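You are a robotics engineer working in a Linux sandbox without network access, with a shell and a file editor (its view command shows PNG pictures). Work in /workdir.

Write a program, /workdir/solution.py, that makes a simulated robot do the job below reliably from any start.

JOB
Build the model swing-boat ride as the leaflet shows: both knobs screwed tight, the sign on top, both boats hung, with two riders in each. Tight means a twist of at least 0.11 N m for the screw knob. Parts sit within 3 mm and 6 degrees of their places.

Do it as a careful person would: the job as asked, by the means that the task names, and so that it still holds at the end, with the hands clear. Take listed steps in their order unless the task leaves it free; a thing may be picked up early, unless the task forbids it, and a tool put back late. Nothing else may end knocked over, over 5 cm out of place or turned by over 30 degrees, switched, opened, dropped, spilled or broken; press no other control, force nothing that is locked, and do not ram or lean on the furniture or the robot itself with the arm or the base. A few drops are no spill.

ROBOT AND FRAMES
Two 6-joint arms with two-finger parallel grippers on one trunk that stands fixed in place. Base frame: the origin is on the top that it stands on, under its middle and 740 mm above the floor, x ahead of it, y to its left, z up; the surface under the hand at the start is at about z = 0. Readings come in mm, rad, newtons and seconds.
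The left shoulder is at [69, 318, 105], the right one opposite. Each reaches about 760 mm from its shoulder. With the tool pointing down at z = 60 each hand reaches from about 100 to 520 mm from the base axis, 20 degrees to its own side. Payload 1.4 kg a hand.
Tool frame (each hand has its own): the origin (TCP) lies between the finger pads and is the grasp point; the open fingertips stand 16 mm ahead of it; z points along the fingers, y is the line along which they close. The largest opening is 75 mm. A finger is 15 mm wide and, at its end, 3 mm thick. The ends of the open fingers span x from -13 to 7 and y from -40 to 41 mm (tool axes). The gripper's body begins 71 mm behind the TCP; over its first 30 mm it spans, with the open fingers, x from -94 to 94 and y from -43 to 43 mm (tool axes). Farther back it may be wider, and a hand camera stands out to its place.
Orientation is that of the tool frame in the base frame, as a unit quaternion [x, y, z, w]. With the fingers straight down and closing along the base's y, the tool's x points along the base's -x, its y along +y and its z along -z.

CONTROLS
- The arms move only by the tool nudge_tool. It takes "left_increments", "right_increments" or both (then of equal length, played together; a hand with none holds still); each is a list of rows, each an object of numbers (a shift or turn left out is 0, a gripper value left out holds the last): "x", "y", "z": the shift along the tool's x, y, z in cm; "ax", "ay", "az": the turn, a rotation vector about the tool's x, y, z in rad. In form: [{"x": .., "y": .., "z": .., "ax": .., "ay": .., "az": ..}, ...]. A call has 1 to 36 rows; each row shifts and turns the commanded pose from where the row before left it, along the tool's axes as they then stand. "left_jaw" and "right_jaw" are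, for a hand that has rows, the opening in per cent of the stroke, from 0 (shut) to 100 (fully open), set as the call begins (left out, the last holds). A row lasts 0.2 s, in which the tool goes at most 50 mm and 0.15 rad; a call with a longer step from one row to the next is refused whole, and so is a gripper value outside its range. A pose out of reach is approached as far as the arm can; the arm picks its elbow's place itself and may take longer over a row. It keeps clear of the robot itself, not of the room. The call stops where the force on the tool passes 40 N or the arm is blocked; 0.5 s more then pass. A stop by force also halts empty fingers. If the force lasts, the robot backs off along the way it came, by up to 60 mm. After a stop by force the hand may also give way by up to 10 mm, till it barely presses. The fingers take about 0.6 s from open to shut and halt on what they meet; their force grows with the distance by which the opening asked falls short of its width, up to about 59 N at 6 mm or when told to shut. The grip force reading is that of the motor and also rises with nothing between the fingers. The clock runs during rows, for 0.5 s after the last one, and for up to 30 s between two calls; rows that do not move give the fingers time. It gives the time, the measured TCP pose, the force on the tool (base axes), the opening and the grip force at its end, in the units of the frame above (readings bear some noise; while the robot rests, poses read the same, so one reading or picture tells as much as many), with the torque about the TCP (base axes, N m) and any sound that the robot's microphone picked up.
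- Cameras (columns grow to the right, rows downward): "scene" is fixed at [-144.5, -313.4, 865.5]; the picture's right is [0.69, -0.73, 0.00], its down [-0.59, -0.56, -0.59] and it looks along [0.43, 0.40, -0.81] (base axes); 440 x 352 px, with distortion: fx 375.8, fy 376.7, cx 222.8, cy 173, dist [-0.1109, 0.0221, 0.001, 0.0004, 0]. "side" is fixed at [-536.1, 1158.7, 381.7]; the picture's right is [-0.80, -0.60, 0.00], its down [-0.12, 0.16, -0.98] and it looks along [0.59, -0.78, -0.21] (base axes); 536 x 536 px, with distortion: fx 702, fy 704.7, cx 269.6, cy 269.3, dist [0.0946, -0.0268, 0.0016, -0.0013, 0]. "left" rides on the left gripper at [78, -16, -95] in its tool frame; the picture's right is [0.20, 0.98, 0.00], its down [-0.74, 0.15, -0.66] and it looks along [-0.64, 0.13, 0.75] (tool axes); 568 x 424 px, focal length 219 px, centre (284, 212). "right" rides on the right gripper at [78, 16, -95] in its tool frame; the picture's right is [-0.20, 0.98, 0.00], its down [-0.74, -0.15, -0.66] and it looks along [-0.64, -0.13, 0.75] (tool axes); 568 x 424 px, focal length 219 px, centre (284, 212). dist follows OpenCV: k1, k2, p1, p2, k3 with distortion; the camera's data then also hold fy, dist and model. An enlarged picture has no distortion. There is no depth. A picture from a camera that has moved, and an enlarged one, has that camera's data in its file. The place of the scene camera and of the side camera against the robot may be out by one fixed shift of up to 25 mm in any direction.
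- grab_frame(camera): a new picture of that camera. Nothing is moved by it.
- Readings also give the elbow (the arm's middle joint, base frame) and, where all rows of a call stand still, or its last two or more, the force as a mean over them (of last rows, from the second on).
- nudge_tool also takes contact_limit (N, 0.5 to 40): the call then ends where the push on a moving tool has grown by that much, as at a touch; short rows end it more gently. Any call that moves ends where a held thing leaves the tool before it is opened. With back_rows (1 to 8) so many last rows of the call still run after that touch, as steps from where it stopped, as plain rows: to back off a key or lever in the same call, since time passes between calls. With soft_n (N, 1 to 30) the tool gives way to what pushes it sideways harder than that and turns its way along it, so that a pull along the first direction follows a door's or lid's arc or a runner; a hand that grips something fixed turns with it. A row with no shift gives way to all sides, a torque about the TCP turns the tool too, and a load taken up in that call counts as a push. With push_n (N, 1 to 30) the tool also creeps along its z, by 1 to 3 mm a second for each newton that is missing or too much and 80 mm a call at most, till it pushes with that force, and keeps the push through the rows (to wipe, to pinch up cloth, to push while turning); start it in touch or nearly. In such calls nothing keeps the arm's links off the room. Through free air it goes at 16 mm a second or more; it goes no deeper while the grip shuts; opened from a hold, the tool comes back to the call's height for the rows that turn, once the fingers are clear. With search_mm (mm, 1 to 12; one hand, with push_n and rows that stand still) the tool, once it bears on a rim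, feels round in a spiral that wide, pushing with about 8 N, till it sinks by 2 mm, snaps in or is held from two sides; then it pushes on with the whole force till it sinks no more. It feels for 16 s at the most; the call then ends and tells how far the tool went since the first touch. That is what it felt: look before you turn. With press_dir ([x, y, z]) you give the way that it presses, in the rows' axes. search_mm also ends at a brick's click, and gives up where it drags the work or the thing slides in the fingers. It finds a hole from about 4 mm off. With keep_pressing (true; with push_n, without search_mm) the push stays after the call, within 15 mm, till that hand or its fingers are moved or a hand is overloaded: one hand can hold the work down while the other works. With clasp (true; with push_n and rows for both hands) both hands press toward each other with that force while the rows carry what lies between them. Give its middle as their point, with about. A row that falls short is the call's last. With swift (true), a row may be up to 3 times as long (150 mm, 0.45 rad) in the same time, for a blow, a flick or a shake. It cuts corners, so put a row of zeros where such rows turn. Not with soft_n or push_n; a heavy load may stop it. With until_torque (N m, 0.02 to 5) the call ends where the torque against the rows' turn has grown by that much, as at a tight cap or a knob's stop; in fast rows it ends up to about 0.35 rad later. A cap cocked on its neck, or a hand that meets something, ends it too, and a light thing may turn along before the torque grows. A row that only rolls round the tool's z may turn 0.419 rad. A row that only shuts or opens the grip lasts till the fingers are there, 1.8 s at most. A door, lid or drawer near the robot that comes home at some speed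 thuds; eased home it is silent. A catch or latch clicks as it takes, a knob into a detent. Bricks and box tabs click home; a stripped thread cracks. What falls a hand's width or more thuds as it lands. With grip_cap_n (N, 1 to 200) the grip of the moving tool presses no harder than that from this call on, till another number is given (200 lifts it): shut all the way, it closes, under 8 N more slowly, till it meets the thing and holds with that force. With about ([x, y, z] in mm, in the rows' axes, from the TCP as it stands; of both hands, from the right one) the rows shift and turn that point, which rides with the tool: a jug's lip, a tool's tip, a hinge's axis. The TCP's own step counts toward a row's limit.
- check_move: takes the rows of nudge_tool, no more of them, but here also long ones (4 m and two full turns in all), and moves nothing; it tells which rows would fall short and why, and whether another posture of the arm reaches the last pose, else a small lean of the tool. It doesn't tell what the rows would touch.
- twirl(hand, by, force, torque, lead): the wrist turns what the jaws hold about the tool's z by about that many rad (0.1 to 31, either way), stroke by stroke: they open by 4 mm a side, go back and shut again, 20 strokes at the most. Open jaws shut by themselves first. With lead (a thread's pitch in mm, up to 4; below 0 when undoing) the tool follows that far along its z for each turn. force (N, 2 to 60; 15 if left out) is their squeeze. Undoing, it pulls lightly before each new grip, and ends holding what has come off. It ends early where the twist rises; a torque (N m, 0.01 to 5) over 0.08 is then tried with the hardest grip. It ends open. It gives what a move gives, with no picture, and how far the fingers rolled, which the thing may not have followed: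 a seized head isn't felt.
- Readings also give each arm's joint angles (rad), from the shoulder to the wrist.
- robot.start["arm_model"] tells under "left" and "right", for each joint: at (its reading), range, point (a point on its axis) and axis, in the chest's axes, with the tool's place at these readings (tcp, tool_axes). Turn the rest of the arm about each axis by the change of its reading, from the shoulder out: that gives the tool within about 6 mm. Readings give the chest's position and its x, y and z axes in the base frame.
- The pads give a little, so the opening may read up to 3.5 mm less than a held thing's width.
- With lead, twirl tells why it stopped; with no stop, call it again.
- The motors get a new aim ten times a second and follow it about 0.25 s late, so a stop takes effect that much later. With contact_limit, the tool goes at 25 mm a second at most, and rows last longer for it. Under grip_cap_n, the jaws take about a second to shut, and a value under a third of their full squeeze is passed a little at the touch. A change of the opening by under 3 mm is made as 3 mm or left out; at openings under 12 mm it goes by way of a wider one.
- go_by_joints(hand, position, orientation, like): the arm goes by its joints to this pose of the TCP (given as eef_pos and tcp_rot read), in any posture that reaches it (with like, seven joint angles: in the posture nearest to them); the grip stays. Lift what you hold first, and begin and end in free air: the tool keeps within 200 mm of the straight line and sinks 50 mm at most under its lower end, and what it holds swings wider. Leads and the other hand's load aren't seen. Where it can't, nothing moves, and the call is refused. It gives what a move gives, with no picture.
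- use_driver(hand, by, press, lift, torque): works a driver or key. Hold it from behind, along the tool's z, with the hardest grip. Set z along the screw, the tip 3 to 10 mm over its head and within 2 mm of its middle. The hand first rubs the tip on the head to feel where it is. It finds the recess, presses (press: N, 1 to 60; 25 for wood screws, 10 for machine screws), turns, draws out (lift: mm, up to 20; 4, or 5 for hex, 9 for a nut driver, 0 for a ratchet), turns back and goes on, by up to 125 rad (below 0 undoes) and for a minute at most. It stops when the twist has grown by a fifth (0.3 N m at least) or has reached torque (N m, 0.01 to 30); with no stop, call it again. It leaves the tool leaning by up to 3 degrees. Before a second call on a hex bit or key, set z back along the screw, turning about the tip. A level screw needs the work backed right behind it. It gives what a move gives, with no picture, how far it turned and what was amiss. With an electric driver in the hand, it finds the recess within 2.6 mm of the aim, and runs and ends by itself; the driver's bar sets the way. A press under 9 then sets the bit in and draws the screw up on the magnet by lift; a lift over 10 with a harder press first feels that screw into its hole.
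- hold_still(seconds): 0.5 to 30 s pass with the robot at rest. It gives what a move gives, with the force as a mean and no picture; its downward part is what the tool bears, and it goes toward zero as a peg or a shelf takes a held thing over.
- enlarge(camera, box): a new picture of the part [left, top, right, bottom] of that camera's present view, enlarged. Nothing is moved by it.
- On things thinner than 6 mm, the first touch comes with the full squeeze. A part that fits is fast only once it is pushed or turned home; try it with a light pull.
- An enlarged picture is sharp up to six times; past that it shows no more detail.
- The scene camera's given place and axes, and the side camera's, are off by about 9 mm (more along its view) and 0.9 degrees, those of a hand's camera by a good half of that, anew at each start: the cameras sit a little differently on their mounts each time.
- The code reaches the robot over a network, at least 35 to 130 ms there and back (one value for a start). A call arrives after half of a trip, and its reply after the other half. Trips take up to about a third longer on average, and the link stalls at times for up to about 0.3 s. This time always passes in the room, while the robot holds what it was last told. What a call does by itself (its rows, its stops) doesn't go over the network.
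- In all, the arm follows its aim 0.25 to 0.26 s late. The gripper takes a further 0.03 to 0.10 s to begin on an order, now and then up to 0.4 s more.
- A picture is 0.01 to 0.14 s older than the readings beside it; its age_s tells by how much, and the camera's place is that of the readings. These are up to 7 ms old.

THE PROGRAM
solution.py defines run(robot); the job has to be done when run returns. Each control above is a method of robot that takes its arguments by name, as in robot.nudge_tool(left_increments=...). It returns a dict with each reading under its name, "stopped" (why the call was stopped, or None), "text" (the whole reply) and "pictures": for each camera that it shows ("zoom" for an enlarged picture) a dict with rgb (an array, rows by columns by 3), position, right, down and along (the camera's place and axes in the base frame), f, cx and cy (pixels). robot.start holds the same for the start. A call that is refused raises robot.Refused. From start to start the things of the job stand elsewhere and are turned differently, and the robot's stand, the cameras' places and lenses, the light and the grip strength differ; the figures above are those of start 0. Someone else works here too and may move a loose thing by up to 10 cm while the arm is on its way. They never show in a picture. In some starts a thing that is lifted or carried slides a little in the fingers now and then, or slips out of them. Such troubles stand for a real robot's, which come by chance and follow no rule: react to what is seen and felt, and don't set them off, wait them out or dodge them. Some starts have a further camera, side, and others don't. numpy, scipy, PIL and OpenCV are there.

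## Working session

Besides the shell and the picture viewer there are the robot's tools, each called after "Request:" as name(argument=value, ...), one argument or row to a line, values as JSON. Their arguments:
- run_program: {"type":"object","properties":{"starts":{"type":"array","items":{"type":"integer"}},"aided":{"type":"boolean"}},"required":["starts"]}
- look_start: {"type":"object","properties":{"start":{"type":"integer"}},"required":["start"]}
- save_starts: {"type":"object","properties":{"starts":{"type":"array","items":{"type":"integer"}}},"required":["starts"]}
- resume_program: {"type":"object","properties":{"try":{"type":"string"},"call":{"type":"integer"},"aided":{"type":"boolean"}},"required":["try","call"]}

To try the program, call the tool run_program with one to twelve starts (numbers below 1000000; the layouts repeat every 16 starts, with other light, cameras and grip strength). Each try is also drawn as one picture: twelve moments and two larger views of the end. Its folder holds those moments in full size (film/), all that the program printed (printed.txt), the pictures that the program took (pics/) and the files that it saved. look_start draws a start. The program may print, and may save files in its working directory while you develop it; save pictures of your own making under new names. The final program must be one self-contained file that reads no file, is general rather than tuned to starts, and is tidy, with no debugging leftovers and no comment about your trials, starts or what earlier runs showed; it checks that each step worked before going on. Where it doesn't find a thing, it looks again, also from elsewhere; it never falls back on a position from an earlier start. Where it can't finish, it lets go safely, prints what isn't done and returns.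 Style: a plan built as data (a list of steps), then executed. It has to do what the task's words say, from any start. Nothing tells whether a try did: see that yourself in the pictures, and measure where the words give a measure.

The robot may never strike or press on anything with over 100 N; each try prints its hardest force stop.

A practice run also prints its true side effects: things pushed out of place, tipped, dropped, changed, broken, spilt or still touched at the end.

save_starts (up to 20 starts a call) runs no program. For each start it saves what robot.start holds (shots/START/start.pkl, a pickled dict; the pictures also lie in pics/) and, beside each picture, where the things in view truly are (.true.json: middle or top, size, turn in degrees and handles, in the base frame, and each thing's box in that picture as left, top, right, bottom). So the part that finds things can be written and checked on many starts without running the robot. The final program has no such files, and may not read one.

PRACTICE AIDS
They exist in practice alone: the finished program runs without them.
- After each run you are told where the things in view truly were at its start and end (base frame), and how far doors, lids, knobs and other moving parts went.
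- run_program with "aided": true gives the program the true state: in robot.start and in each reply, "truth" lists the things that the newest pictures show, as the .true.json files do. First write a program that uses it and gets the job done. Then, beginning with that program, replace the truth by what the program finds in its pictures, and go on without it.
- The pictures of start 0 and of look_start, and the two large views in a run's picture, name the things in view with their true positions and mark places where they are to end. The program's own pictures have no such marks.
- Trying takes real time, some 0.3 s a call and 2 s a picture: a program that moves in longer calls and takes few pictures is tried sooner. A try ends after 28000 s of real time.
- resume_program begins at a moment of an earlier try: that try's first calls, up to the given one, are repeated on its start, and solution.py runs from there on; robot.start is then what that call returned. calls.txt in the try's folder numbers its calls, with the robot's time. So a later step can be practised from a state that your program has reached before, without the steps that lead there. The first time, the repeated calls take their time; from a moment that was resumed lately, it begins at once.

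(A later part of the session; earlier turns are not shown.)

```bash
cd /workdir/dev && cat p8a_find.py p8b_scout.py
```

```text
# ---------------------------------------------------------------- finding things

KIT = {"base": 1, "board": 2, "frame": 2, "beam": 1, "boat": 2, "knob": 2, "rider": 4, "sign": 1}
# Kind: search step (mm), step and span of its turn (degrees), the colour that gives it away.
SEARCH = {"base": (8, 5, 180, "lawn"), "board": (10, 5, 180, "wood"), "frame": (4, 8, 180, "red"),
          "beam": (4, 3, 180, "yellow"), "boat": (4, 8, 180, "orange"), "knob": (3, 360, 360, "blue"),
          "sign": (3, 10, 180, "white"), "rider": (2.5, 360, 360, "blue")}
FLAT = "base", "board"
SURE = 0.58, 0.72
AREA = (60, 560), (-440, 760)


def grid(step, area=AREA):
    return np.stack(np.meshgrid(*(np.arange(low, high, step) for low, high in area)), -1).reshape(-1, 2)


class Skin:
    """Points spread evenly over a shape's coloured faces, with their normals and colours."""

    def __init__(self, shape):
        count = 900 if shape.radius > 130 else 260
        solids = [solid for solid in shape.solids if solid.colour in COLOURS]
        triangles = np.vstack([solid.triangles for solid in solids])
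        areas = np.linalg.norm(np.cross(triangles[:, 1] - triangles[:, 0], triangles[:, 2] - triangles[:, 0]), axis=1)
        pick = np.searchsorted(np.cumsum(areas) / areas.sum(), (np.arange(count) + 0.5) / count)
        a, b = np.sqrt(np.arange(count) * 0.7549 % 1), np.arange(count) * 0.5698 % 1
        points = np.einsum("nk,nkj->nj", np.c_[1 - a, a * (1 - b), a * b], triangles[pick])
        normals = np.vstack([solid.normals for solid in solids])[pick]
        colours = np.concatenate([[solid.colour] * len(solid.triangles) for solid in solids])[pick]
        bare = np.all([solid.depth(points + 0.3 * normals) > 0 for solid in shape.solids], axis=0)
        self.points, self.normals, self.colours = points[bare], normals[bare], colours[bare]


def shadow(picture, scene):
    """Marks the pixels that the shapes cover."""
    covered = np.zeros(picture.size[::-1], np.uint8)
    for shape, T in scene:
        for solid in shape.solids:
            corners = apply(T, solid.corners)
            if corners[:, 2].max() > 20:
                pixels = picture.project(np.maximum(corners, [-np.inf, -np.inf, 8]))
                cv2.fillConvexPoly(covered, cv2.convexHull(pixels.round().astype(np.int32)), 1)
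    return covered


def floor_points(picture, height):
    """Where each pixel's ray meets a level plane (far away where it doesn't)."""
    C = picture.camera.pose
    rays = picture.rays(grid(1, [(0, size) for size in picture.size])) @ C[:3, :3].T
    return (C[:3, 3] + rays * (height - C[2, 3]) / np.minimum(rays[:, 2:], -1e-3)).reshape(*picture.size[::-1], 3)


class Evidence:
    """What one picture's colours say for and against a kind of thing standing somewhere."""

    def __init__(self, picture, shape, covering, boards):
        self.picture, self.skin, self.view = picture, Skin(shape), inverse(picture.camera.pose)
        self.names, self.layers = np.unique(self.skin.colours, return_inverse=True)
        cover, wood = (shadow(picture, [(body.shape, self.view @ body.pose) for body in bodies]) for bodies in (covering, boards))
        levels = [cv2.morphologyEx(likeness(picture.rgb, name), cv2.MORPH_CLOSE, np.ones((5, 5))) for name in self.names]
        levels = np.array([cv2.GaussianBlur(level, (0, 0), 1.0) for level in levels])
        telling = np.array([wood | (name != "white") for name in self.names]) * (1 - cover)
        worth = 0.6 * levels + 1.4 * np.max(levels * telling, axis=0) - 0.8 + 1e-4
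        self.worth = np.pad(worth * telling, ((0, 0), (1, 1), (1, 1)))

    def read(self, points, layers):
        """Above 0 for each point that has its colour, below 0 if not; 0 where the picture tells nothing."""
        seen = apply(self.view, points)
        pixels = np.clip(self.picture.project(seen) + 1.5, 0, self.picture.size + 1).astype(int)
        return self.worth[layers, pixels[..., 1], pixels[..., 0]] * (seen[..., 2] > 30)

    def weigh(self, spots, T):
        """For the thing at T, shifted to each spot: its matching area, that as a share, and the share in view."""
        points, normals = apply(T, self.skin.points), self.skin.normals @ T[:3, :3].T
        facing = np.maximum(unit(self.picture.camera.pose[:3, 3] - spots - points.mean(0)) @ normals.T, 0)
        used = facing.max(0) > 0
        facing, worth = facing[:, used], self.read(spots[:, None] + points[used], self.layers[used])
        matching, whole = np.sum(facing * worth, 1), facing.sum(1)
        return matching, matching / whole, np.sum(facing * (worth != 0), 1) / whole


class Finder(Hands):
    """Finds the kit's things in the hands' pictures."""

    def calibrate(self, picture, arm):
        """Learns a camera's colour cast from the grey table, and from the fingers in its first picture where it sits."""
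        spots, rgb = floor_points(picture, 0)[..., :2], picture.rgb
        table = np.all((spots > np.array(AREA)[:, 0]) & (spots < np.array(AREA)[:, 1] - [100, 0]), axis=2)
        table &= (np.ptp(rgb, axis=2) < 0.33 * rgb.max(2)) & (rgb.max(2) > 0.35) & (rgb.max(2) < 0.9)
        if table.sum() > 2000:
            gains = np.clip(GREY / np.median(rgb[table] / rgb[table][:, 1:2], axis=0), 0.8, 1.25).astype(np.float32)
            arm.camera.gains, picture.rgb, arm.lens.rgb = arm.camera.gains * gains, rgb * gains, arm.lens.rgb * gains
        start, fits = self.world.save(), []
        for ahead in (-12, 0, 12, 20):
            self.world.restore(start)
            arm.camera.local = arm.camera.local @ shift(z=ahead)
            fits.append((sum(self.world.fit([arm.lens], arm.fingers).values()), self.world.save()))
        self.world.restore(max(fits, key=lambda fit: fit[0])[1])

    def floor(self, spots):
        """Height of what a thing would stand on at each spot (x, y)."""
        heights = np.zeros(len(spots))
        for body in self.things(*FLAT):
            local = apply(inverse(body.pose), np.c_[spots, heights])
            heights[np.all(abs(local[:, :2]) < body.shape.high[:2], axis=1)] = body.shape.high[2]
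        return heights

    def evidence(self, picture, body):
        covering = [other for other in self.world.bodies if other.shape and other.found and other is not body
                    and (other.kind not in FLAT or other.kind == body.kind)]
        return Evidence(picture, body.shape, covering, self.things(*FLAT))

    def guesses(self, picture, body, area):
        """Poses at which a thing would cover patches of its own colours, the best first."""
        shape, (step, turn_step, span, telltale) = body.shape, SEARCH[body.kind]
        evidence, spots = self.evidence(picture, body), grid(step, area)
        spots = np.c_[spots, self.floor(spots) * (body.kind not in FLAT)]
        if body.kind not in FLAT:
            spots = spots[np.linalg.norm(spots - picture.camera.pose[:3, 3], axis=1) < 2.5 * picture.f]
            spots = spots[(spots[:, 2] > 0) | (len(self.things("board")) == KIT["board"])]
        middle = next(solid for solid in shape.solids if solid.colour == telltale).middle
        rest = shift(z=14) if body.kind == "beam" else np.eye(4)
        rest = pose(-apply(rest, middle) * [1, 1, 0]) @ rest
        near = np.c_[circle(4, 4), np.zeros(4)] + apply(rest, middle)
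        spots = spots[evidence.read(spots[:, None] + near, list(evidence.names).index(telltale)).max(1) > 0]
        if not len(spots):
            return []
        rests = [spin(Z, yaw) @ rest for yaw in range(-180, span - 180, turn_step)]
        matching, share, shown = np.transpose([evidence.weigh(spots, T) for T in rests], (1, 0, 2))
        matching[(share < 0.35 * shown) | (shown < 0.55)], found = 0, []
        while matching.max() > 0 and len(found) < 3:
            way, k = np.unravel_index(matching.argmax(), matching.shape)
            found.append(pose(spots[k]) @ rests[way])
            matching[:, np.linalg.norm(spots - spots[k], axis=1) < 0.7 * shape.radius] = 0
        return found

    def adopt(self, picture, body, guess, least, anew=True):
        """Tries a thing at a guessed pose; it stays there if its outline then matches the picture's edges this well."""
        world, start, fits = self.world, self.world.save(), []
        if anew and any(apart(other.shape, other.pose, body.shape, shift(z=6) @ guess, 5) < -4 for other in self.things()
                        if other is not body and (other.kind in FLAT) == (body.kind in FLAT)):
            return False
        natural = body.pose if body.found else spin(Z, -90)
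        ways = sorted((guess, guess @ spin(Z, 180)), key=lambda T: -T[:3, 0] @ natural[:3, 0])
        for T in ways if body.kind == "boat" else ways[:1]:
            if anew:
                body.put(None, T, spread(60, 60, 3 if body.kind == "beam" else 0.05, 0.02, 0.02, 15), pose(T[:3, 3]))
            body.found = True
            world.anchor(picture, body, T, SEARCH[body.kind][0] * (1 if body.kind in FLAT else 0.6))
            fits.append((world.fit([picture], [body]).get(body, 0), world.save()))
            world.restore(start)
        match, fitted = fits[-1] if fits[-1][0] > fits[0][0] + 0.1 else fits[0]
        world.restore(fitted if match > least else start)
        if match > least:
            body.sightings = 1
        return match > least

    def discover(self, picture, kinds):
        """Looks through a picture for the things of these kinds that are not yet found."""
        for kind in kinds:
            for body in [body for body in self.world.bodies if body.kind == kind and not body.found]:
                if not any(self.adopt(picture, body, T, SURE[kind in FLAT]) for T in self.guesses(picture, body, AREA)):
                    break

    def confirm(self, picture, body, match):
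        """Where a thing matched poorly, seeks it round its place; it counts as lost if its colours are gone from there."""
        if match > SURE[body.kind in FLAT] - 0.1:
            body.sightings += 1
            return
        _, (share,), (shown,) = self.evidence(picture, body).weigh(np.zeros((1, 3)), body.pose)
        if shown < 0.6 or np.linalg.norm((inverse(picture.camera.pose) @ body.pose)[:3, 3]) > 2.3 * picture.f:
            return
        area = np.clip(body.pose[:2, 3:] + [-125, 125], *np.array(AREA).T[..., None])
        least = max(SURE[body.kind in FLAT], match + 0.15)
        if not any(self.adopt(picture, body, T, least) for T in self.guesses(picture, body, area)):
            body.found = share > -0.15 * shown and (match > 0.3 or body.sightings > 1)


# ---------------------------------------------------------------- choosing where to look from

STANCES = (190, 205, 15), (250, 215, 20), (220, 290, 35)
POSTS = (220, 230, 30), (290, 190, 30), (300, 270, 30), (370, 160, 30), (380, 240, 30)


class Scout(Finder):
    """Takes the hands' cameras to where they show the most."""

    def rise(self, _):
        """Lifts both hands from where they start, and tips their cameras toward the table."""
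        for arm in self.arms:
            T = arm.pose
            across = np.cross(unit((T[:3, 3] - arm.kin.points[0]) * [1, 1, 0]), Z)
            if T[2, 3] < 180:
                self.follow(arm, [arm.joints_near(pose(T[:3, 3] + Z * up, turn(across * np.radians(tilt)) @ T[:3, :3]))
                                  for up, tilt in ((20, 0), (50, 8), (80, 18), (115, 30))], 15)

    def park(self, arm):
        self.travel(arm, arm.parked)

    def make_way(self, arm, poses):
        """Parks the other arm if it stands near any of these tool poses."""
        if min(self.between_arms(arm, arm.joints_near(T)) for T in poses) < self.elbow_room:
            self.park(self.other(arm))

    def sight(self, arm, points):
        """How well (0 to 1) the hand's camera shows each point."""
        C = arm.camera.pose
        seen = apply(inverse(C), points)
        distance = np.linalg.norm(seen, axis=1)
        clear = arm.lens.holds(arm.lens.project(seen), 22) & (seen[:, 2] > 30)
        clear[clear] = cast(unit(seen[clear]), self.world.scene(C))[0] > distance[clear] - 6
        return clear * np.minimum(350 / distance, 1) ** 2

    def vantages(self, arm, worth, stances):
        """Free poses round the arm's own base, each with what its view is worth, the best first."""
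        space, rated = self.space(arm), []
        for azimuth, stance, roll in itertools.product(range(-60, 76, 15), stances, (0, -35, 35, -70, 70)):
            T = arm.posted(azimuth, *stance, roll)
            q = arm.joints_for(T)
            if arm.kin.room(q) > 0.04:
                with arm.supposing(q):
                    rated.append((worth(arm) * (1 - abs(roll) / 700), T, q))
        rated.sort(key=lambda entry: -entry[0])
        return ((value, T) for value, T, q in rated if space.room(q, arm.width, 17) >= 16)

    def views(self, arms, interest, most):
        """Yields an arm and its picture from one vantage after another; interest rates spots (x, y) on the table."""
        cells, visited = grid(30), []
        points, fresh = np.c_[cells, np.full(len(cells), BASE_TOP + 3)], np.ones(len(cells))
        for _ in range(most):
            weights = interest(cells) * fresh
            wanted = weights > 0
            worth = lambda arm: self.sight(arm, points[wanted]) @ weights[wanted]
            offers = [(value, T, arm) for arm in arms for value, T in itertools.islice(
                (offer for offer in self.vantages(arm, worth, STANCES)
                 if all(np.linalg.norm(gap(offer[1], old) * [1, 1, 1, 150, 150, 150]) > 80 for old in visited)), 1)]
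            if not offers:
                return
            _, T, arm = max(offers, key=lambda offer: offer[0])
            visited.append(T)
            self.travel(arm, T)
            fresh *= 1 - 0.75 * self.sight(arm, points)
            yield arm, self.view(arm)

    def post(self, poses, point, radius):
        """Takes the right hand's camera to where it will show the left hand's work at these poses from another side."""
        left, right = self.arms
        postures = [left.joints_near(T) for T in poses]
        centres, radii = (np.concatenate(parts) for parts in zip(*map(left.berth, postures)))
        with left.supposing(postures[0]):
            edges = np.vstack([apply(body.pose, body.shape.points) for body in self.things()])
            edges = edges[np.linalg.norm(edges - point, axis=1) < radius]
            edges, own = edges[::len(edges) // 50 + 1], unit(point - left.camera.pose[:3, 3])

            def worth(arm):
                if between_balls(centres, radii, *arm.berth(arm.q)) < self.elbow_room:
                    return -1.0
                return self.sight(arm, edges).mean() * np.linalg.norm(np.cross(own, unit(point - arm.camera.pose[:3, 3])))

            present = worth(right)
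            best, T = next(self.vantages(right, worth, POSTS), (0, right.parked))
        if present < 0.8 * best:
            self.travel(right, T)

    def cover(self, bodies, cells, margin=10):
        """Which spots lie under or beside these things."""
        near = np.zeros(len(cells), bool)
        for body in bodies:
            local = apply(inverse(body.pose), np.c_[cells, np.zeros(len(cells))])[:, :2]
            near |= np.all(abs(local) < body.shape.high[:2] + margin, axis=1)
        return near

    def interest(self, cells):
        """Where a look may help: at things seen only once, and wherever a missing thing could be."""
        weights = 3.0 * self.cover([body for body in self.things() if body.sightings < 2], cells, 25)
        if len(self.things("board")) < KIT["board"]:
            weights += 0.5 * ~self.cover(self.things(*FLAT), cells) * (abs(cells[:, 0] - 310) < 170)
        for body in self.missing():
            last_seen = np.linalg.norm(cells - body.pose[:2, 3], axis=1) < 110
            weights += (0.05 + (last_seen if body.sightings else self.cover(self.things("board"), cells))) / len(self.missing())
        return weights

    def scan(self, picture, extra=()):
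        """Follows the known things in a picture, mends those that don't match, finds new ones; gives the first matches."""
        match = self.study([picture], extra)
        for body in self.things():
            if body in match and body.parent is None:
                self.confirm(picture, body, match[body])
        self.discover(picture, KIT)
        return match

    def search(self, most):
        """Looks from one place after another, till every thing has been seen twice."""
        for arm, picture in self.views(self.arms, self.interest, most):
            self.scan(picture, arm.fingers)
            if sum(body.sightings > 1 for body in self.things()) == sum(KIT.values()):
                break

    def survey(self, _):
        """Learns both arms' errors on the base, then finds every thing of the kit."""
        left, right, base = self.left, self.right, self.base
        self.fixtures[1:] = [(Shape([box((200, 900), (-500, 900), (0, 175), "")], spacing=100), np.eye(4))]
        midway = lambda cells: np.exp(-np.sum(((cells - [280, 180]) / [130, 170]) ** 2, 1))
        on_base = lambda cells: self.cover([base], cells, 25)
        for arm, interest in ((left, midway), (right, on_base)):
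            for count, (_, picture) in enumerate(self.views([arm], interest, 6)):
                if count == 0:
                    self.calibrate(picture, arm)
                if any(self.adopt(picture, base, T, 0.72, arm is left) for T in self.guesses(picture, base, AREA)):
                    break
            else:
                raise Setback(f"the {arm.name} camera does not find the base")
            for _, picture in self.views([left], on_base, 2) if arm is left else [(arm, picture)]:
                self.scan(picture, arm.fingers)
        self.search(14)
        if len(self.things("board")) < KIT["board"]:
            raise Setback("the boards with the parts are not found")
        far = max(apply(board.pose, board.shape.corners)[:, 0].max() for board in self.things("board"))
        self.fixtures[-1] = Shape([box((0, 100), (-250, 600), (0, 300), "")], spacing=100), shift(far + 10) @ spin(Y, 25)
        self.surveyed = True
```

```bash
cd /workdir/dev && cat p9_steps.py p9b_run.py
```

```text
# ---------------------------------------------------------------- handling the parts

IN_HAND = spread(0.8, 0.3, 0.8, 0.5, 0.6, 0.5)
CREEP = spread(0.8, 0.12, 0.8, 0.25, 0.7, 0.25)
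SLID = spread(2.5, 0.2, 2.5, 0.5, 3.5, 0.5)
TURNS = {"frame": (0, 180), "beam": (0, 180), "sign": (0,), "boat": (0,), "knob": ALL_ROUND, "rider": ALL_ROUND}
SEEN, GONE = 0.35, 0.12


def upright(T, height):
    return shift(*T[:2, 3], height) @ spin(Z, heading(T))


class Handler(Scout):
    """Picks things up and lets them go."""

    def look(self, arms, point, radius):
        """Looks closely at a spot; a camera that has moved far also takes in its whole view."""
        pictures = [self.view(arm) for arm in arms if np.linalg.norm(gap(arm.viewed, arm.pose) * [1, 1, 1, 200, 200, 200]) > 25]
        return self.study(pictures + [self.zoom(arm, point, radius) for arm in arms])

    def watch(self, point, radius, shaken=0.0, slide=CREEP):
        """Looks with both hands at a spot, after a move in which the held thing may have slid or touched."""
        arm = self.left
        if arm.held:
            arm.held.loosen(slide * (0.5 + 2 * shaken), arm.pose)
        if shaken:
            arm.forget(0.2 * shaken)
            self.base.loosen(STANDING * shaken)
        match = self.look(self.arms, point, radius)
        if arm.held and arm.held.kind != "rider" and match.get(arm.held, 1) < SEEN:
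            self.regain(arm)
        return match

    def regain(self, arm):
        """Finds the held thing again after it has swivelled between the pads."""
        thing, world, fits = arm.held, self.world, []
        pictures = [self.view(each) for each in self.arms]
        pictures += [self.zoom(each, apply(thing.pose, thing.shape.middle), thing.shape.radius + 15) for each in self.arms]
        start, pads = world.save(), arm.pose @ shift(z=8)
        for angle in sorted(range(-40, 41, 8), key=abs):
            world.restore(start)
            thing.put(arm, pads @ spin(Y, angle) @ inverse(pads) @ thing.pose, SLID, pads)
            fits.append((world.fit(pictures, [thing]).get(thing, 0), world.save()))
            if fits[-1][0] > 2 * SEEN:
                break
        match, fitted = max(fits, key=lambda fit: fit[0])
        world.restore(fitted if match > SEEN else start)
        if match <= SEEN:
            raise Setback(f"the {thing.kind} is not seen in the hand")

    def ends(self, arm, thing, stations):
        """The merit of each grip with which the arm can have the thing at the stations and let go at the first."""
        space, merits = self.space(arm, [thing], True), {}
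        for grip in grips_for(thing.kind):
            merit = space.merit([T @ grip.pose for T in stations], [grip.release] + [grip.width] * (len(stations) - 1), 1.0)
            if merit is not None:
                merits[grip.azimuth, grip.tilt] = merit
        return merits

    def choose(self, arm, thing, T, ends):
        """The best grip for taking the thing from the pose T to one of the ends; None if there is none."""
        space, rated = self.space(arm, [thing], True), {}
        for grip in grips_for(thing.kind):
            keys = [((grip.azimuth + turned) % 360, grip.tilt) for turned in TURNS[thing.kind]]
            if any(key in ends for key in keys):
                merit = space.merit([shift(z=up) @ T @ grip.pose for up in (0, grip.hover)], [grip.opening] * 2, 1.0)
                if merit is not None:
                    rated[grip] = merit + grip.merit + max(ends[key] for key in keys if key in ends)
        return max(rated, key=rated.get, default=None)

    def turned(self, arm, stations):
        """The turn about its own axis in which the held thing is best brought to the stations."""
        space, rated = self.space(arm, [arm.held], True), {}
        for width in (arm.grip.release, arm.width):
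            for turned in TURNS[arm.held.kind]:
                poses = [T @ spin(Z, turned) @ inverse(arm.held.local) for T in stations]
                merit = space.merit(poses, [width] + [arm.width] * (len(poses) - 1), 0.4)
                if merit is not None:
                    rated[turned] = merit
            if rated:
                return spin(Z, max(rated, key=rated.get))
        raise Setback(f"the {arm.held.kind} can't be brought to its place as it is held")

    def check(self, arm, thing, planned):
        """Makes sure, in the hand's whole view, that a thing still stands about where it was planned for."""
        picture = self.view(arm)
        if self.scan(picture).get(thing, 1) < GONE and self.study([picture]).get(thing, 1) < GONE:
            thing.found = False
        turns_matter = len(TURNS.get(thing.kind, ())) < 3
        if not thing.found or np.linalg.norm(gap(planned, thing.pose) * [1, 1, 1, 60, 60, 60 * turns_matter]) > 18:
            raise Setback(f"the {thing.kind} is not where it was")

    def reach(self, arm, thing, grip):
        """Brings the open fingers round the thing from above, making sure that it is still there."""
        over = lambda height: shift(z=height) @ thing.pose @ grip.pose
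        hover, planned = grip.hover, thing.pose
        self.make_way(arm, [over(hover), over(0)])
        if arm.width > grip.opening + 4:
            self.jaw(arm, grip.opening)
        self.travel(arm, over(hover))
        self.jaw(arm, grip.opening)
        self.check(arm, thing, planned)
        for height, lower in ((hover, hover / 3), (hover / 3, 0), (0, 0)):
            if self.look([arm], apply(thing.pose, grip.point), 40).get(thing, 0) < SEEN:
                self.check(arm, thing, planned)
            if np.linalg.norm(gap(arm.pose, over(height))[:3]) > (4 if height else 1.5):
                self.glide(arm, over(height))
            if height:
                self.glide(arm, over(lower))

    def grasp(self, arm, thing, grip):
        self.reach(arm, thing, grip)
        self.jaw(arm, 0)
        if not grip.width - 4 < arm.width < grip.width + 2:
            self.jaw(arm, grip.opening)
            thing.found = False
            raise Setback(f"the fingers missed the {thing.kind}")
        off = apply(inverse(arm.pose) @ thing.pose, grip.point)[1]
        thing.put(arm, arm.pose @ shift(y=-off) @ inverse(arm.pose) @ thing.pose, IN_HAND, arm.pose)
        arm.held, arm.grip = thing, grip

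    def pick(self, arm, thing, grip):
        self.grasp(arm, thing, grip)
        self.glide(arm, shift(z=grip.hover) @ arm.pose, 4)
        thing.loosen(SLID * 0.6, arm.pose)
        self.look([arm], apply(thing.pose, thing.shape.middle), thing.shape.radius)

    def carry(self, arm, T, pace=6.0, free=True):
        """Takes the held thing straight to a pose nearby."""
        self.glide(arm, T @ inverse(arm.held.local), pace, free)

    def lean_to(self, arm, *poses, pace=2.5):
        """Aims the held thing at these poses in turn; it stays behind where it meets something."""
        self.follow(arm, [arm.joints_near(T @ inverse(arm.held.local)) for T in poses], pace, False)

    def settle(self, arm, T, point, tolerance, tries=5):
        """Brings the held thing to a pose, till its point is within the tolerance (mm across, mm up, degrees turned)."""
        for _ in range(tries):
            miss = apply(arm.held.pose, point) - apply(T, point)
            turned = np.degrees(gap(T, arm.held.pose)[5])
            if np.all(abs(np.r_[np.linalg.norm(miss[:2]), miss[2], turned]) < tolerance):
                break
            self.carry(arm, T)

    def stir(self, arm, T, force, sway, twist):
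        """Pushes the held thing down toward a pose while it sways (mm) and twists (degrees) less and less."""
        lead, commands = arm.lead(-force * Z, T[:3, 3]), []
        for row in range(30):
            size, phase = min(1, (row + 1) / 3, (29 - row) / 12), 2 * np.pi * row
            stirred = T @ shift(size * sway * np.sin(phase / 7), size * sway * np.sin(phase / 9.5))
            q = arm.joints_near(stirred @ spin(Z, size * twist * np.sin(phase / 8.2)) @ inverse(arm.held.local))
            commands.append(q + lead * min(1, (row + 2) / 18))
        self.send(arm, commands)

    def let_go(self, arm, parent, T, doubt):
        """Stops pushing and opens the fingers; the thing is then taken to stand at T, on this parent."""
        self.send(arm, [(arm.command + arm.q) / 2, arm.q])
        arm.held.put(parent, T, doubt)
        arm.held = None
        self.jaw(arm, arm.grip.release)

    def withdraw(self, arm):
        """Takes the open fingers clear of what they stand round."""
        space, T = self.space(arm), arm.pose

        def worth(end):
            rooms = [space.room(arm.joints_for(between(T, end, k / 4)), arm.width, 14) for k in range(1, 5)]
            return 3 * min(rooms) + sum(rooms) - 10 * np.linalg.norm(gap(T, end)[3:])

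        self.glide(arm, max((shift(z=up) @ T @ shift(z=-back) @ spin(Y, -tilt)
                             for up, back in ((0, 38), (18, 26), (30, 12), (38, 0), (-8, 38)) for tilt in (0, 8, 16, -8)),
                            key=worth))

    def free_spots(self, thing, arms):
        """Poses at which a thing can stand by itself, those that lie best for these arms first."""
        cells, footprint = grid(20, ((160, 500), AREA[1])), circle(np.linalg.norm(thing.shape.high[:2]) + 5, 8)
        floors = np.array([self.floor(cells + corner) for corner in footprint])
        outward = [cells - arm.kin.points[0, :2] for arm in arms]
        cost = sum((np.linalg.norm(way, axis=1) - 380) ** 2 for way in outward)
        others = [(body.shape, body.pose) for body in self.things() if body is not thing and body.kind != "board"]
        for k in np.argsort(cost):
            facing = np.degrees(np.mean([np.arctan2(*way[k, ::-1]) for way in outward]))
            T = shift(*cells[k], floors[0, k] - thing.shape.low[2]) @ spin(Z, facing - 90)
            if np.ptp(floors[:, k]) == 0 and all(apart(*other, thing.shape, T, 40) >= 40 for other in others + self.fixtures[1:]):
                yield T

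    def stand(self, arm, T):
        """Sets the held thing down at a pose."""
        thing, T = arm.held, T @ self.turned(arm, [T, shift(z=25) @ T])
        self.make_way(arm, [T @ inverse(thing.local)])
        self.travel(arm, shift(z=25) @ T @ inverse(thing.local))
        thing.loosen(SLID, arm.pose)
        for height in (7, -1.5):
            self.look([arm], T[:3, 3] + 15 * Z, 60)
            self.carry(arm, shift(z=height) @ T, 3, height > 0)
        self.let_go(arm, None, upright(thing.pose, T[2, 3]), STANDING * 2.5)
        self.withdraw(arm)
        self.scan(self.view(arm))

    def put_down(self, arm):
        for T in itertools.islice(self.free_spots(arm.held, [arm]), 0, 60, 3):
            with contextlib.suppress(Setback):
                if arm.held:
                    self.stand(arm, T)

    def abandon(self, arm):
        """Lowers the held thing where it is till it touches something, and lets it go."""
        height = apply(arm.held.pose, arm.held.shape.corners)[:, 2].min()
        with contextlib.suppress(Setback):
            self.send(arm, [arm.joints_near(shift(z=-height * k / 8) @ arm.pose) for k in range(1, 9)], contact_limit=12)
        self.let_go(arm, None, arm.held.pose, STANDING)
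        self.withdraw(arm)

    def relay(self, thing, ends):
        """The right arm stands a thing where the left one can take it from."""
        left, right = self.arms
        for T in itertools.islice(self.free_spots(thing, self.arms), 40):
            if self.choose(left, thing, T, ends):
                grip = self.choose(right, thing, thing.pose, self.ends(right, thing, [T, shift(z=25) @ T]))
                if grip:
                    self.pick(right, thing, grip)
                    return self.stand(right, T)
        raise Setback(f"no hand can take the {thing.kind}")

    def fetch(self, kind, stations):
        """The left hand takes a loose thing of this kind so that it can bring it to the stations."""
        loose = sorted((thing for thing in self.things(kind) if thing.parent is None),
                       key=lambda thing: np.linalg.norm(gap(thing.pose, stations[0])[:3]))
        if not loose:
            raise Setback(f"no loose {kind} is found")
        ends = self.ends(self.left, loose[0], stations)
        if not ends:
            raise Setback(f"the place of the {kind} is out of reach")
        for relayed in (False, True):
            if relayed:
                self.relay(loose[0], ends)
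            for thing in loose:
                grip = self.choose(self.left, thing, thing.pose, ends)
                if grip:
                    return self.pick(self.left, thing, grip)
        raise Setback(f"the left hand can't take the {kind}")


# ---------------------------------------------------------------- the plan

# Kind: the shifts from its place that the part passes (the last is where it is brought first),
# the height over its origin and the radius of the spot where it meets the model, and its play when it is let go.
Way = collections.namedtuple("Way", "stations height radius play", defaults=[(0, 0, 0)])
WAYS = {
    "frame": Way([(0, 0, 0), (0, 0, 30)], 0, 52),
    "beam": Way([(0, 0, 0), (0, 0, 33)], 0, 115),
    "knob": Way([(0, 0, 0), (0, 0, 22)], 5, 30, (0, 0, 6.5)),
    "sign": Way([(0, 0, 0), (0, 0, 23)], 5, 40),
    "boat": Way([(0, 0, 0), (0, 0, 17), (0, 35, 17), (0, 70, 17)], PIVOT, 45, (4.5, 0, 0)),
    "rider": Way([(0, 0, SEAT_DEPTH - 6), (0, 0, SEAT_DEPTH + 15)], SEAT_DEPTH, 30),
}
Step = collections.namedtuple("Step", "action name kind place on", defaults=(None, None, "base"))
KNOBS = {"right knob": shift(SLOT_X, 0, BEAM_AXIS + BEAM_HALF), "left knob": shift(-SLOT_X, 0, BEAM_AXIS + BEAM_HALF)}
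BOATS = {"right boat": shift(HANGER_X, 0, BEAM_AXIS - PIVOT), "left boat": shift(-HANGER_X, 0, BEAM_AXIS - PIVOT)}
PLAN = [
    Step("rise", "hands"),
    Step("survey", "kit"),
    Step("face", "base"),
    Step("mount", "right A-frame", "frame", shift(SLOT_X, 0, BASE_TOP)),
    Step("mount", "left A-frame", "frame", shift(-SLOT_X, 0, BASE_TOP)),
    Step("mount", "cross beam", "beam", shift(z=BEAM_AXIS)),
    *(Step(action, knob, "knob", place) for knob, place in KNOBS.items() for action in ("mount", "tighten")),
    Step("mount", "sign", "sign", shift(z=BEAM_AXIS + BEAM_HALF)),
    *(Step("mount", boat, "boat", place) for boat, place in BOATS.items()),
    *(Step("mount", f"{seat} rider of the {boat}", "rider", shift(0, side * SEAT_Y, DECK - SEAT_DEPTH), boat)
      for boat in BOATS for seat, side in (("far", 1), ("near", -1))),
    *(Step("centre", boat, "boat", place) for boat, place in BOATS.items()),
]
ATTEMPTS = 5


class Builder(Fitter):
    """Carries out the plan's steps."""

    def __init__(self, robot):
        super().__init__(robot)
        self.fitted = {"base": self.base}

    def awkwardness(self, T):
        """How ill a pose of the base suits the left arm, which needs it at half its reach and turned aslant."""
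        out = T[:2, 3] - self.left.kin.points[0, :2]
        aslant = np.degrees(wrap(np.radians(heading(T) + 90) - np.arctan2(out[1], out[0])))
        return ((np.linalg.norm(out) - 278) / 35) ** 2 + ((aslant - 59) / 6) ** 2

    def face(self, _):
        """Slides the base round on the table till the left hand can get at every place on it."""
        arm, base = self.left, self.base
        for _ in range(3):
            start = base.pose
            cost = lambda T: self.awkwardness(T) + np.linalg.norm(gap(start, T) * [1, 1, 0, 0, 0, 40]) / 70
            others = [(body.shape, body.pose) for body in self.things() if body is not base] + self.fixtures[1:]
            clearance = lambda T: min(apart(*other, base.shape, T, 20) for other in others)
            least = min(5.0, clearance(start))
            goals = sorted((shift(*spot, 0) @ start @ spin(Z, turned)
                            for spot in grid(8, [(-96, 97)] * 2) for turned in range(-60, 101, 4)), key=cost)
            for goal in itertools.takewhile(lambda T: cost(T) < cost(start) - 0.5, goals):
                if clearance(goal) > 12 and all(clearance(between(start, goal, k / 5)) >= least for k in range(1, 5)):
                    grip = self.best_grip(base, "base", [between(start, goal, k / 3) for k in range(4)])
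                    if grip:
                        self.drag(grip, goal)
                        break
            else:
                return

    def best_grip(self, thing, kind, poses):
        """The grip that leaves the open left hand the most room with the thing at all these poses; None if none does."""
        space, rated = self.space(self.left, [thing], True), {}
        for grip in grips_for(kind):
            passed = [shift(z=grip.hover) @ poses[0], *poses]
            merit = space.merit([T @ grip.pose for T in passed], [grip.opening] * len(passed), 1.0)
            if merit is not None:
                rated[grip] = merit + grip.merit
        return max(rated, key=rated.get, default=None)

    def drag(self, grip, goal):
        arm, base = self.left, self.base
        self.make_way(arm, [goal @ grip.pose])
        self.grasp(arm, base, grip)
        self.lean_to(arm, *(shift(z=1) @ between(base.pose, goal, k / 8) for k in range(1, 9)), pace=10)
        self.let_go(arm, None, upright(base.pose, 0), spread(4, 4, 0.05, 0.02, 0.02, 4))
        arm.forget(0.3)
        self.look([arm], apply(base.pose, grip.point), 40)
        self.glide(arm, shift(z=grip.hover) @ base.pose @ grip.pose)
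        base.loosen(STANDING * 2)
        self.scan(self.view(arm))

    def mount(self, step):
        """Fetches a part, fits it, and sees that it sits in its place."""
        arm, parent, way = self.left, self.fitted[step.on], WAYS[step.kind]
        stations = lambda: [parent.pose @ step.place @ shift(*offset) for offset in way.stations]
        spot = lambda: apply(parent.pose @ step.place, way.height * Z)
        if not arm.held:
            self.fetch(step.kind, stations())
        thing, turned = arm.held, self.turned(arm, stations())
        place = lambda: parent.pose @ step.place @ turned
        poses = [T @ turned @ inverse(thing.local) for T in stations()]
        self.make_way(arm, poses)
        self.travel(arm, poses[-1])
        self.post(poses, spot(), way.radius)
        thing.loosen(SLID, arm.pose)
        if parent.kind == "boat":
            self.swung(parent)
        self.check(arm, self.base, self.base.pose)
        self.watch(spot(), way.radius + 15, slide=SLID)
        getattr(self, "fit_" + step.kind)(arm, place, parent)
        self.withdraw(arm)
        self.accept(thing, place, way)
        self.fitted[step.name] = thing

    def accept(self, thing, place, way):
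        """Looks at a part that has been let go; unless it sits right, it counts as loose again."""
        point, play = way.height * Z, np.array(way.play)
        for shaken in (0.3, 2):
            match = self.watch(apply(place(), point), way.radius + 25, shaken).get(thing, 0)
            off = self.offset(thing, place, point)
            within = np.clip(off, -play, play)
            if match > SEEN and np.linalg.norm(off - within) < 2.8:
                if thing.kind != "boat":
                    thing.put(thing.parent, place() @ shift(*within), spread(0.3, 0.3, 0.15, 0.2, 0.2, 0.3))
                return
            self.scan(self.view(self.left))
            thing.loosen(spread(1, 1, 1, 1, 1, 1))
        thing.put(None, thing.pose, spread(1, 1, 1, 1, 1, 1))
        thing.found = match > SEEN
        raise Setback(f"the {thing.kind} does not sit in its place")

    def tighten(self, step):
        Screwing(self, self.left, self.fitted[step.name], lambda: self.base.pose @ step.place).run()

    def centre(self, step):
        """Sees that a boat hangs midway between its collars, and sets it there if not."""
        arm, boat = self.left, self.fitted[step.name]
        place = lambda: self.base.pose @ step.place
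        pivot = lambda: apply(place(), PIVOT * Z)
        if not arm.held:
            self.post([arm.pose], pivot(), 45)
            self.swung(boat)
            boat.loosen(spread(x=2))
            self.watch(pivot(), 70, 0.3)
            if abs(self.offset(boat, place, boat.shape.middle)[0]) < 1.8:
                return
            grip = self.best_grip(boat, "hung boat", [boat.pose, place()])
            if grip is None:
                raise Setback("the hand has no room at the hook")
            self.grasp(arm, boat, grip)
        self.post([arm.pose], pivot(), 45)
        self.watch(pivot(), 45)
        self.hang(arm, place)
        self.withdraw(arm)
        self.watch(pivot(), 70, 0.3)
        if abs(self.offset(boat, place, boat.shape.middle)[0]) > 2.2:
            raise Setback("the boat does not stay midway between its collars")

    def recover(self, keep):
        """Gets the hands clear after a setback; only the left one may keep what it holds, and only if told to."""
        with contextlib.suppress(Setback):
            if not self.right.held:
                self.make_way(self.left, [self.left.pose])
        for arm in self.arms:
            with contextlib.suppress(Setback):
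                thing = arm.held
                if thing is self.base or thing and arm.width < arm.grip.width - 4.5:
                    self.let_go(arm, None, upright(thing.pose, 0), STANDING * 4)
                    thing.found = thing is self.base
                if self.space(arm).room(arm.q, arm.width, 10) < 10:
                    self.withdraw(arm)
                if arm.held and not (keep and arm is self.left):
                    self.put_down(arm)

    def execute(self, plan):
        """Gives the steps that are not done."""
        for index, step in enumerate(plan):
            for attempt in range(ATTEMPTS):
                try:
                    if self.surveyed and self.missing() and not self.left.held:
                        self.search(8)
                    getattr(self, step.action)(step)
                    break
                except Setback as setback:
                    print(f"{step.action} {step.name}: {setback}")
                    self.recover(attempt not in (1, ATTEMPTS - 1) and step.kind != "rider")
            else:
                return plan[index:]
        return []

    def finish(self):
        """Leaves the hands empty and clear of the model, and lets the boats come to rest."""
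        for arm in self.arms:
            with contextlib.suppress(Setback):
                if arm.held:
                    self.abandon(arm)
                self.park(arm)
        self.robot.hold_still(seconds=5)


def run(robot):
    builder = Builder(robot)
    undone = builder.execute(PLAN)
    builder.finish()
    print("Not done: " + ", ".join(f"{step.action} {step.name}" for step in undone) if undone else "The ride is built.")
```

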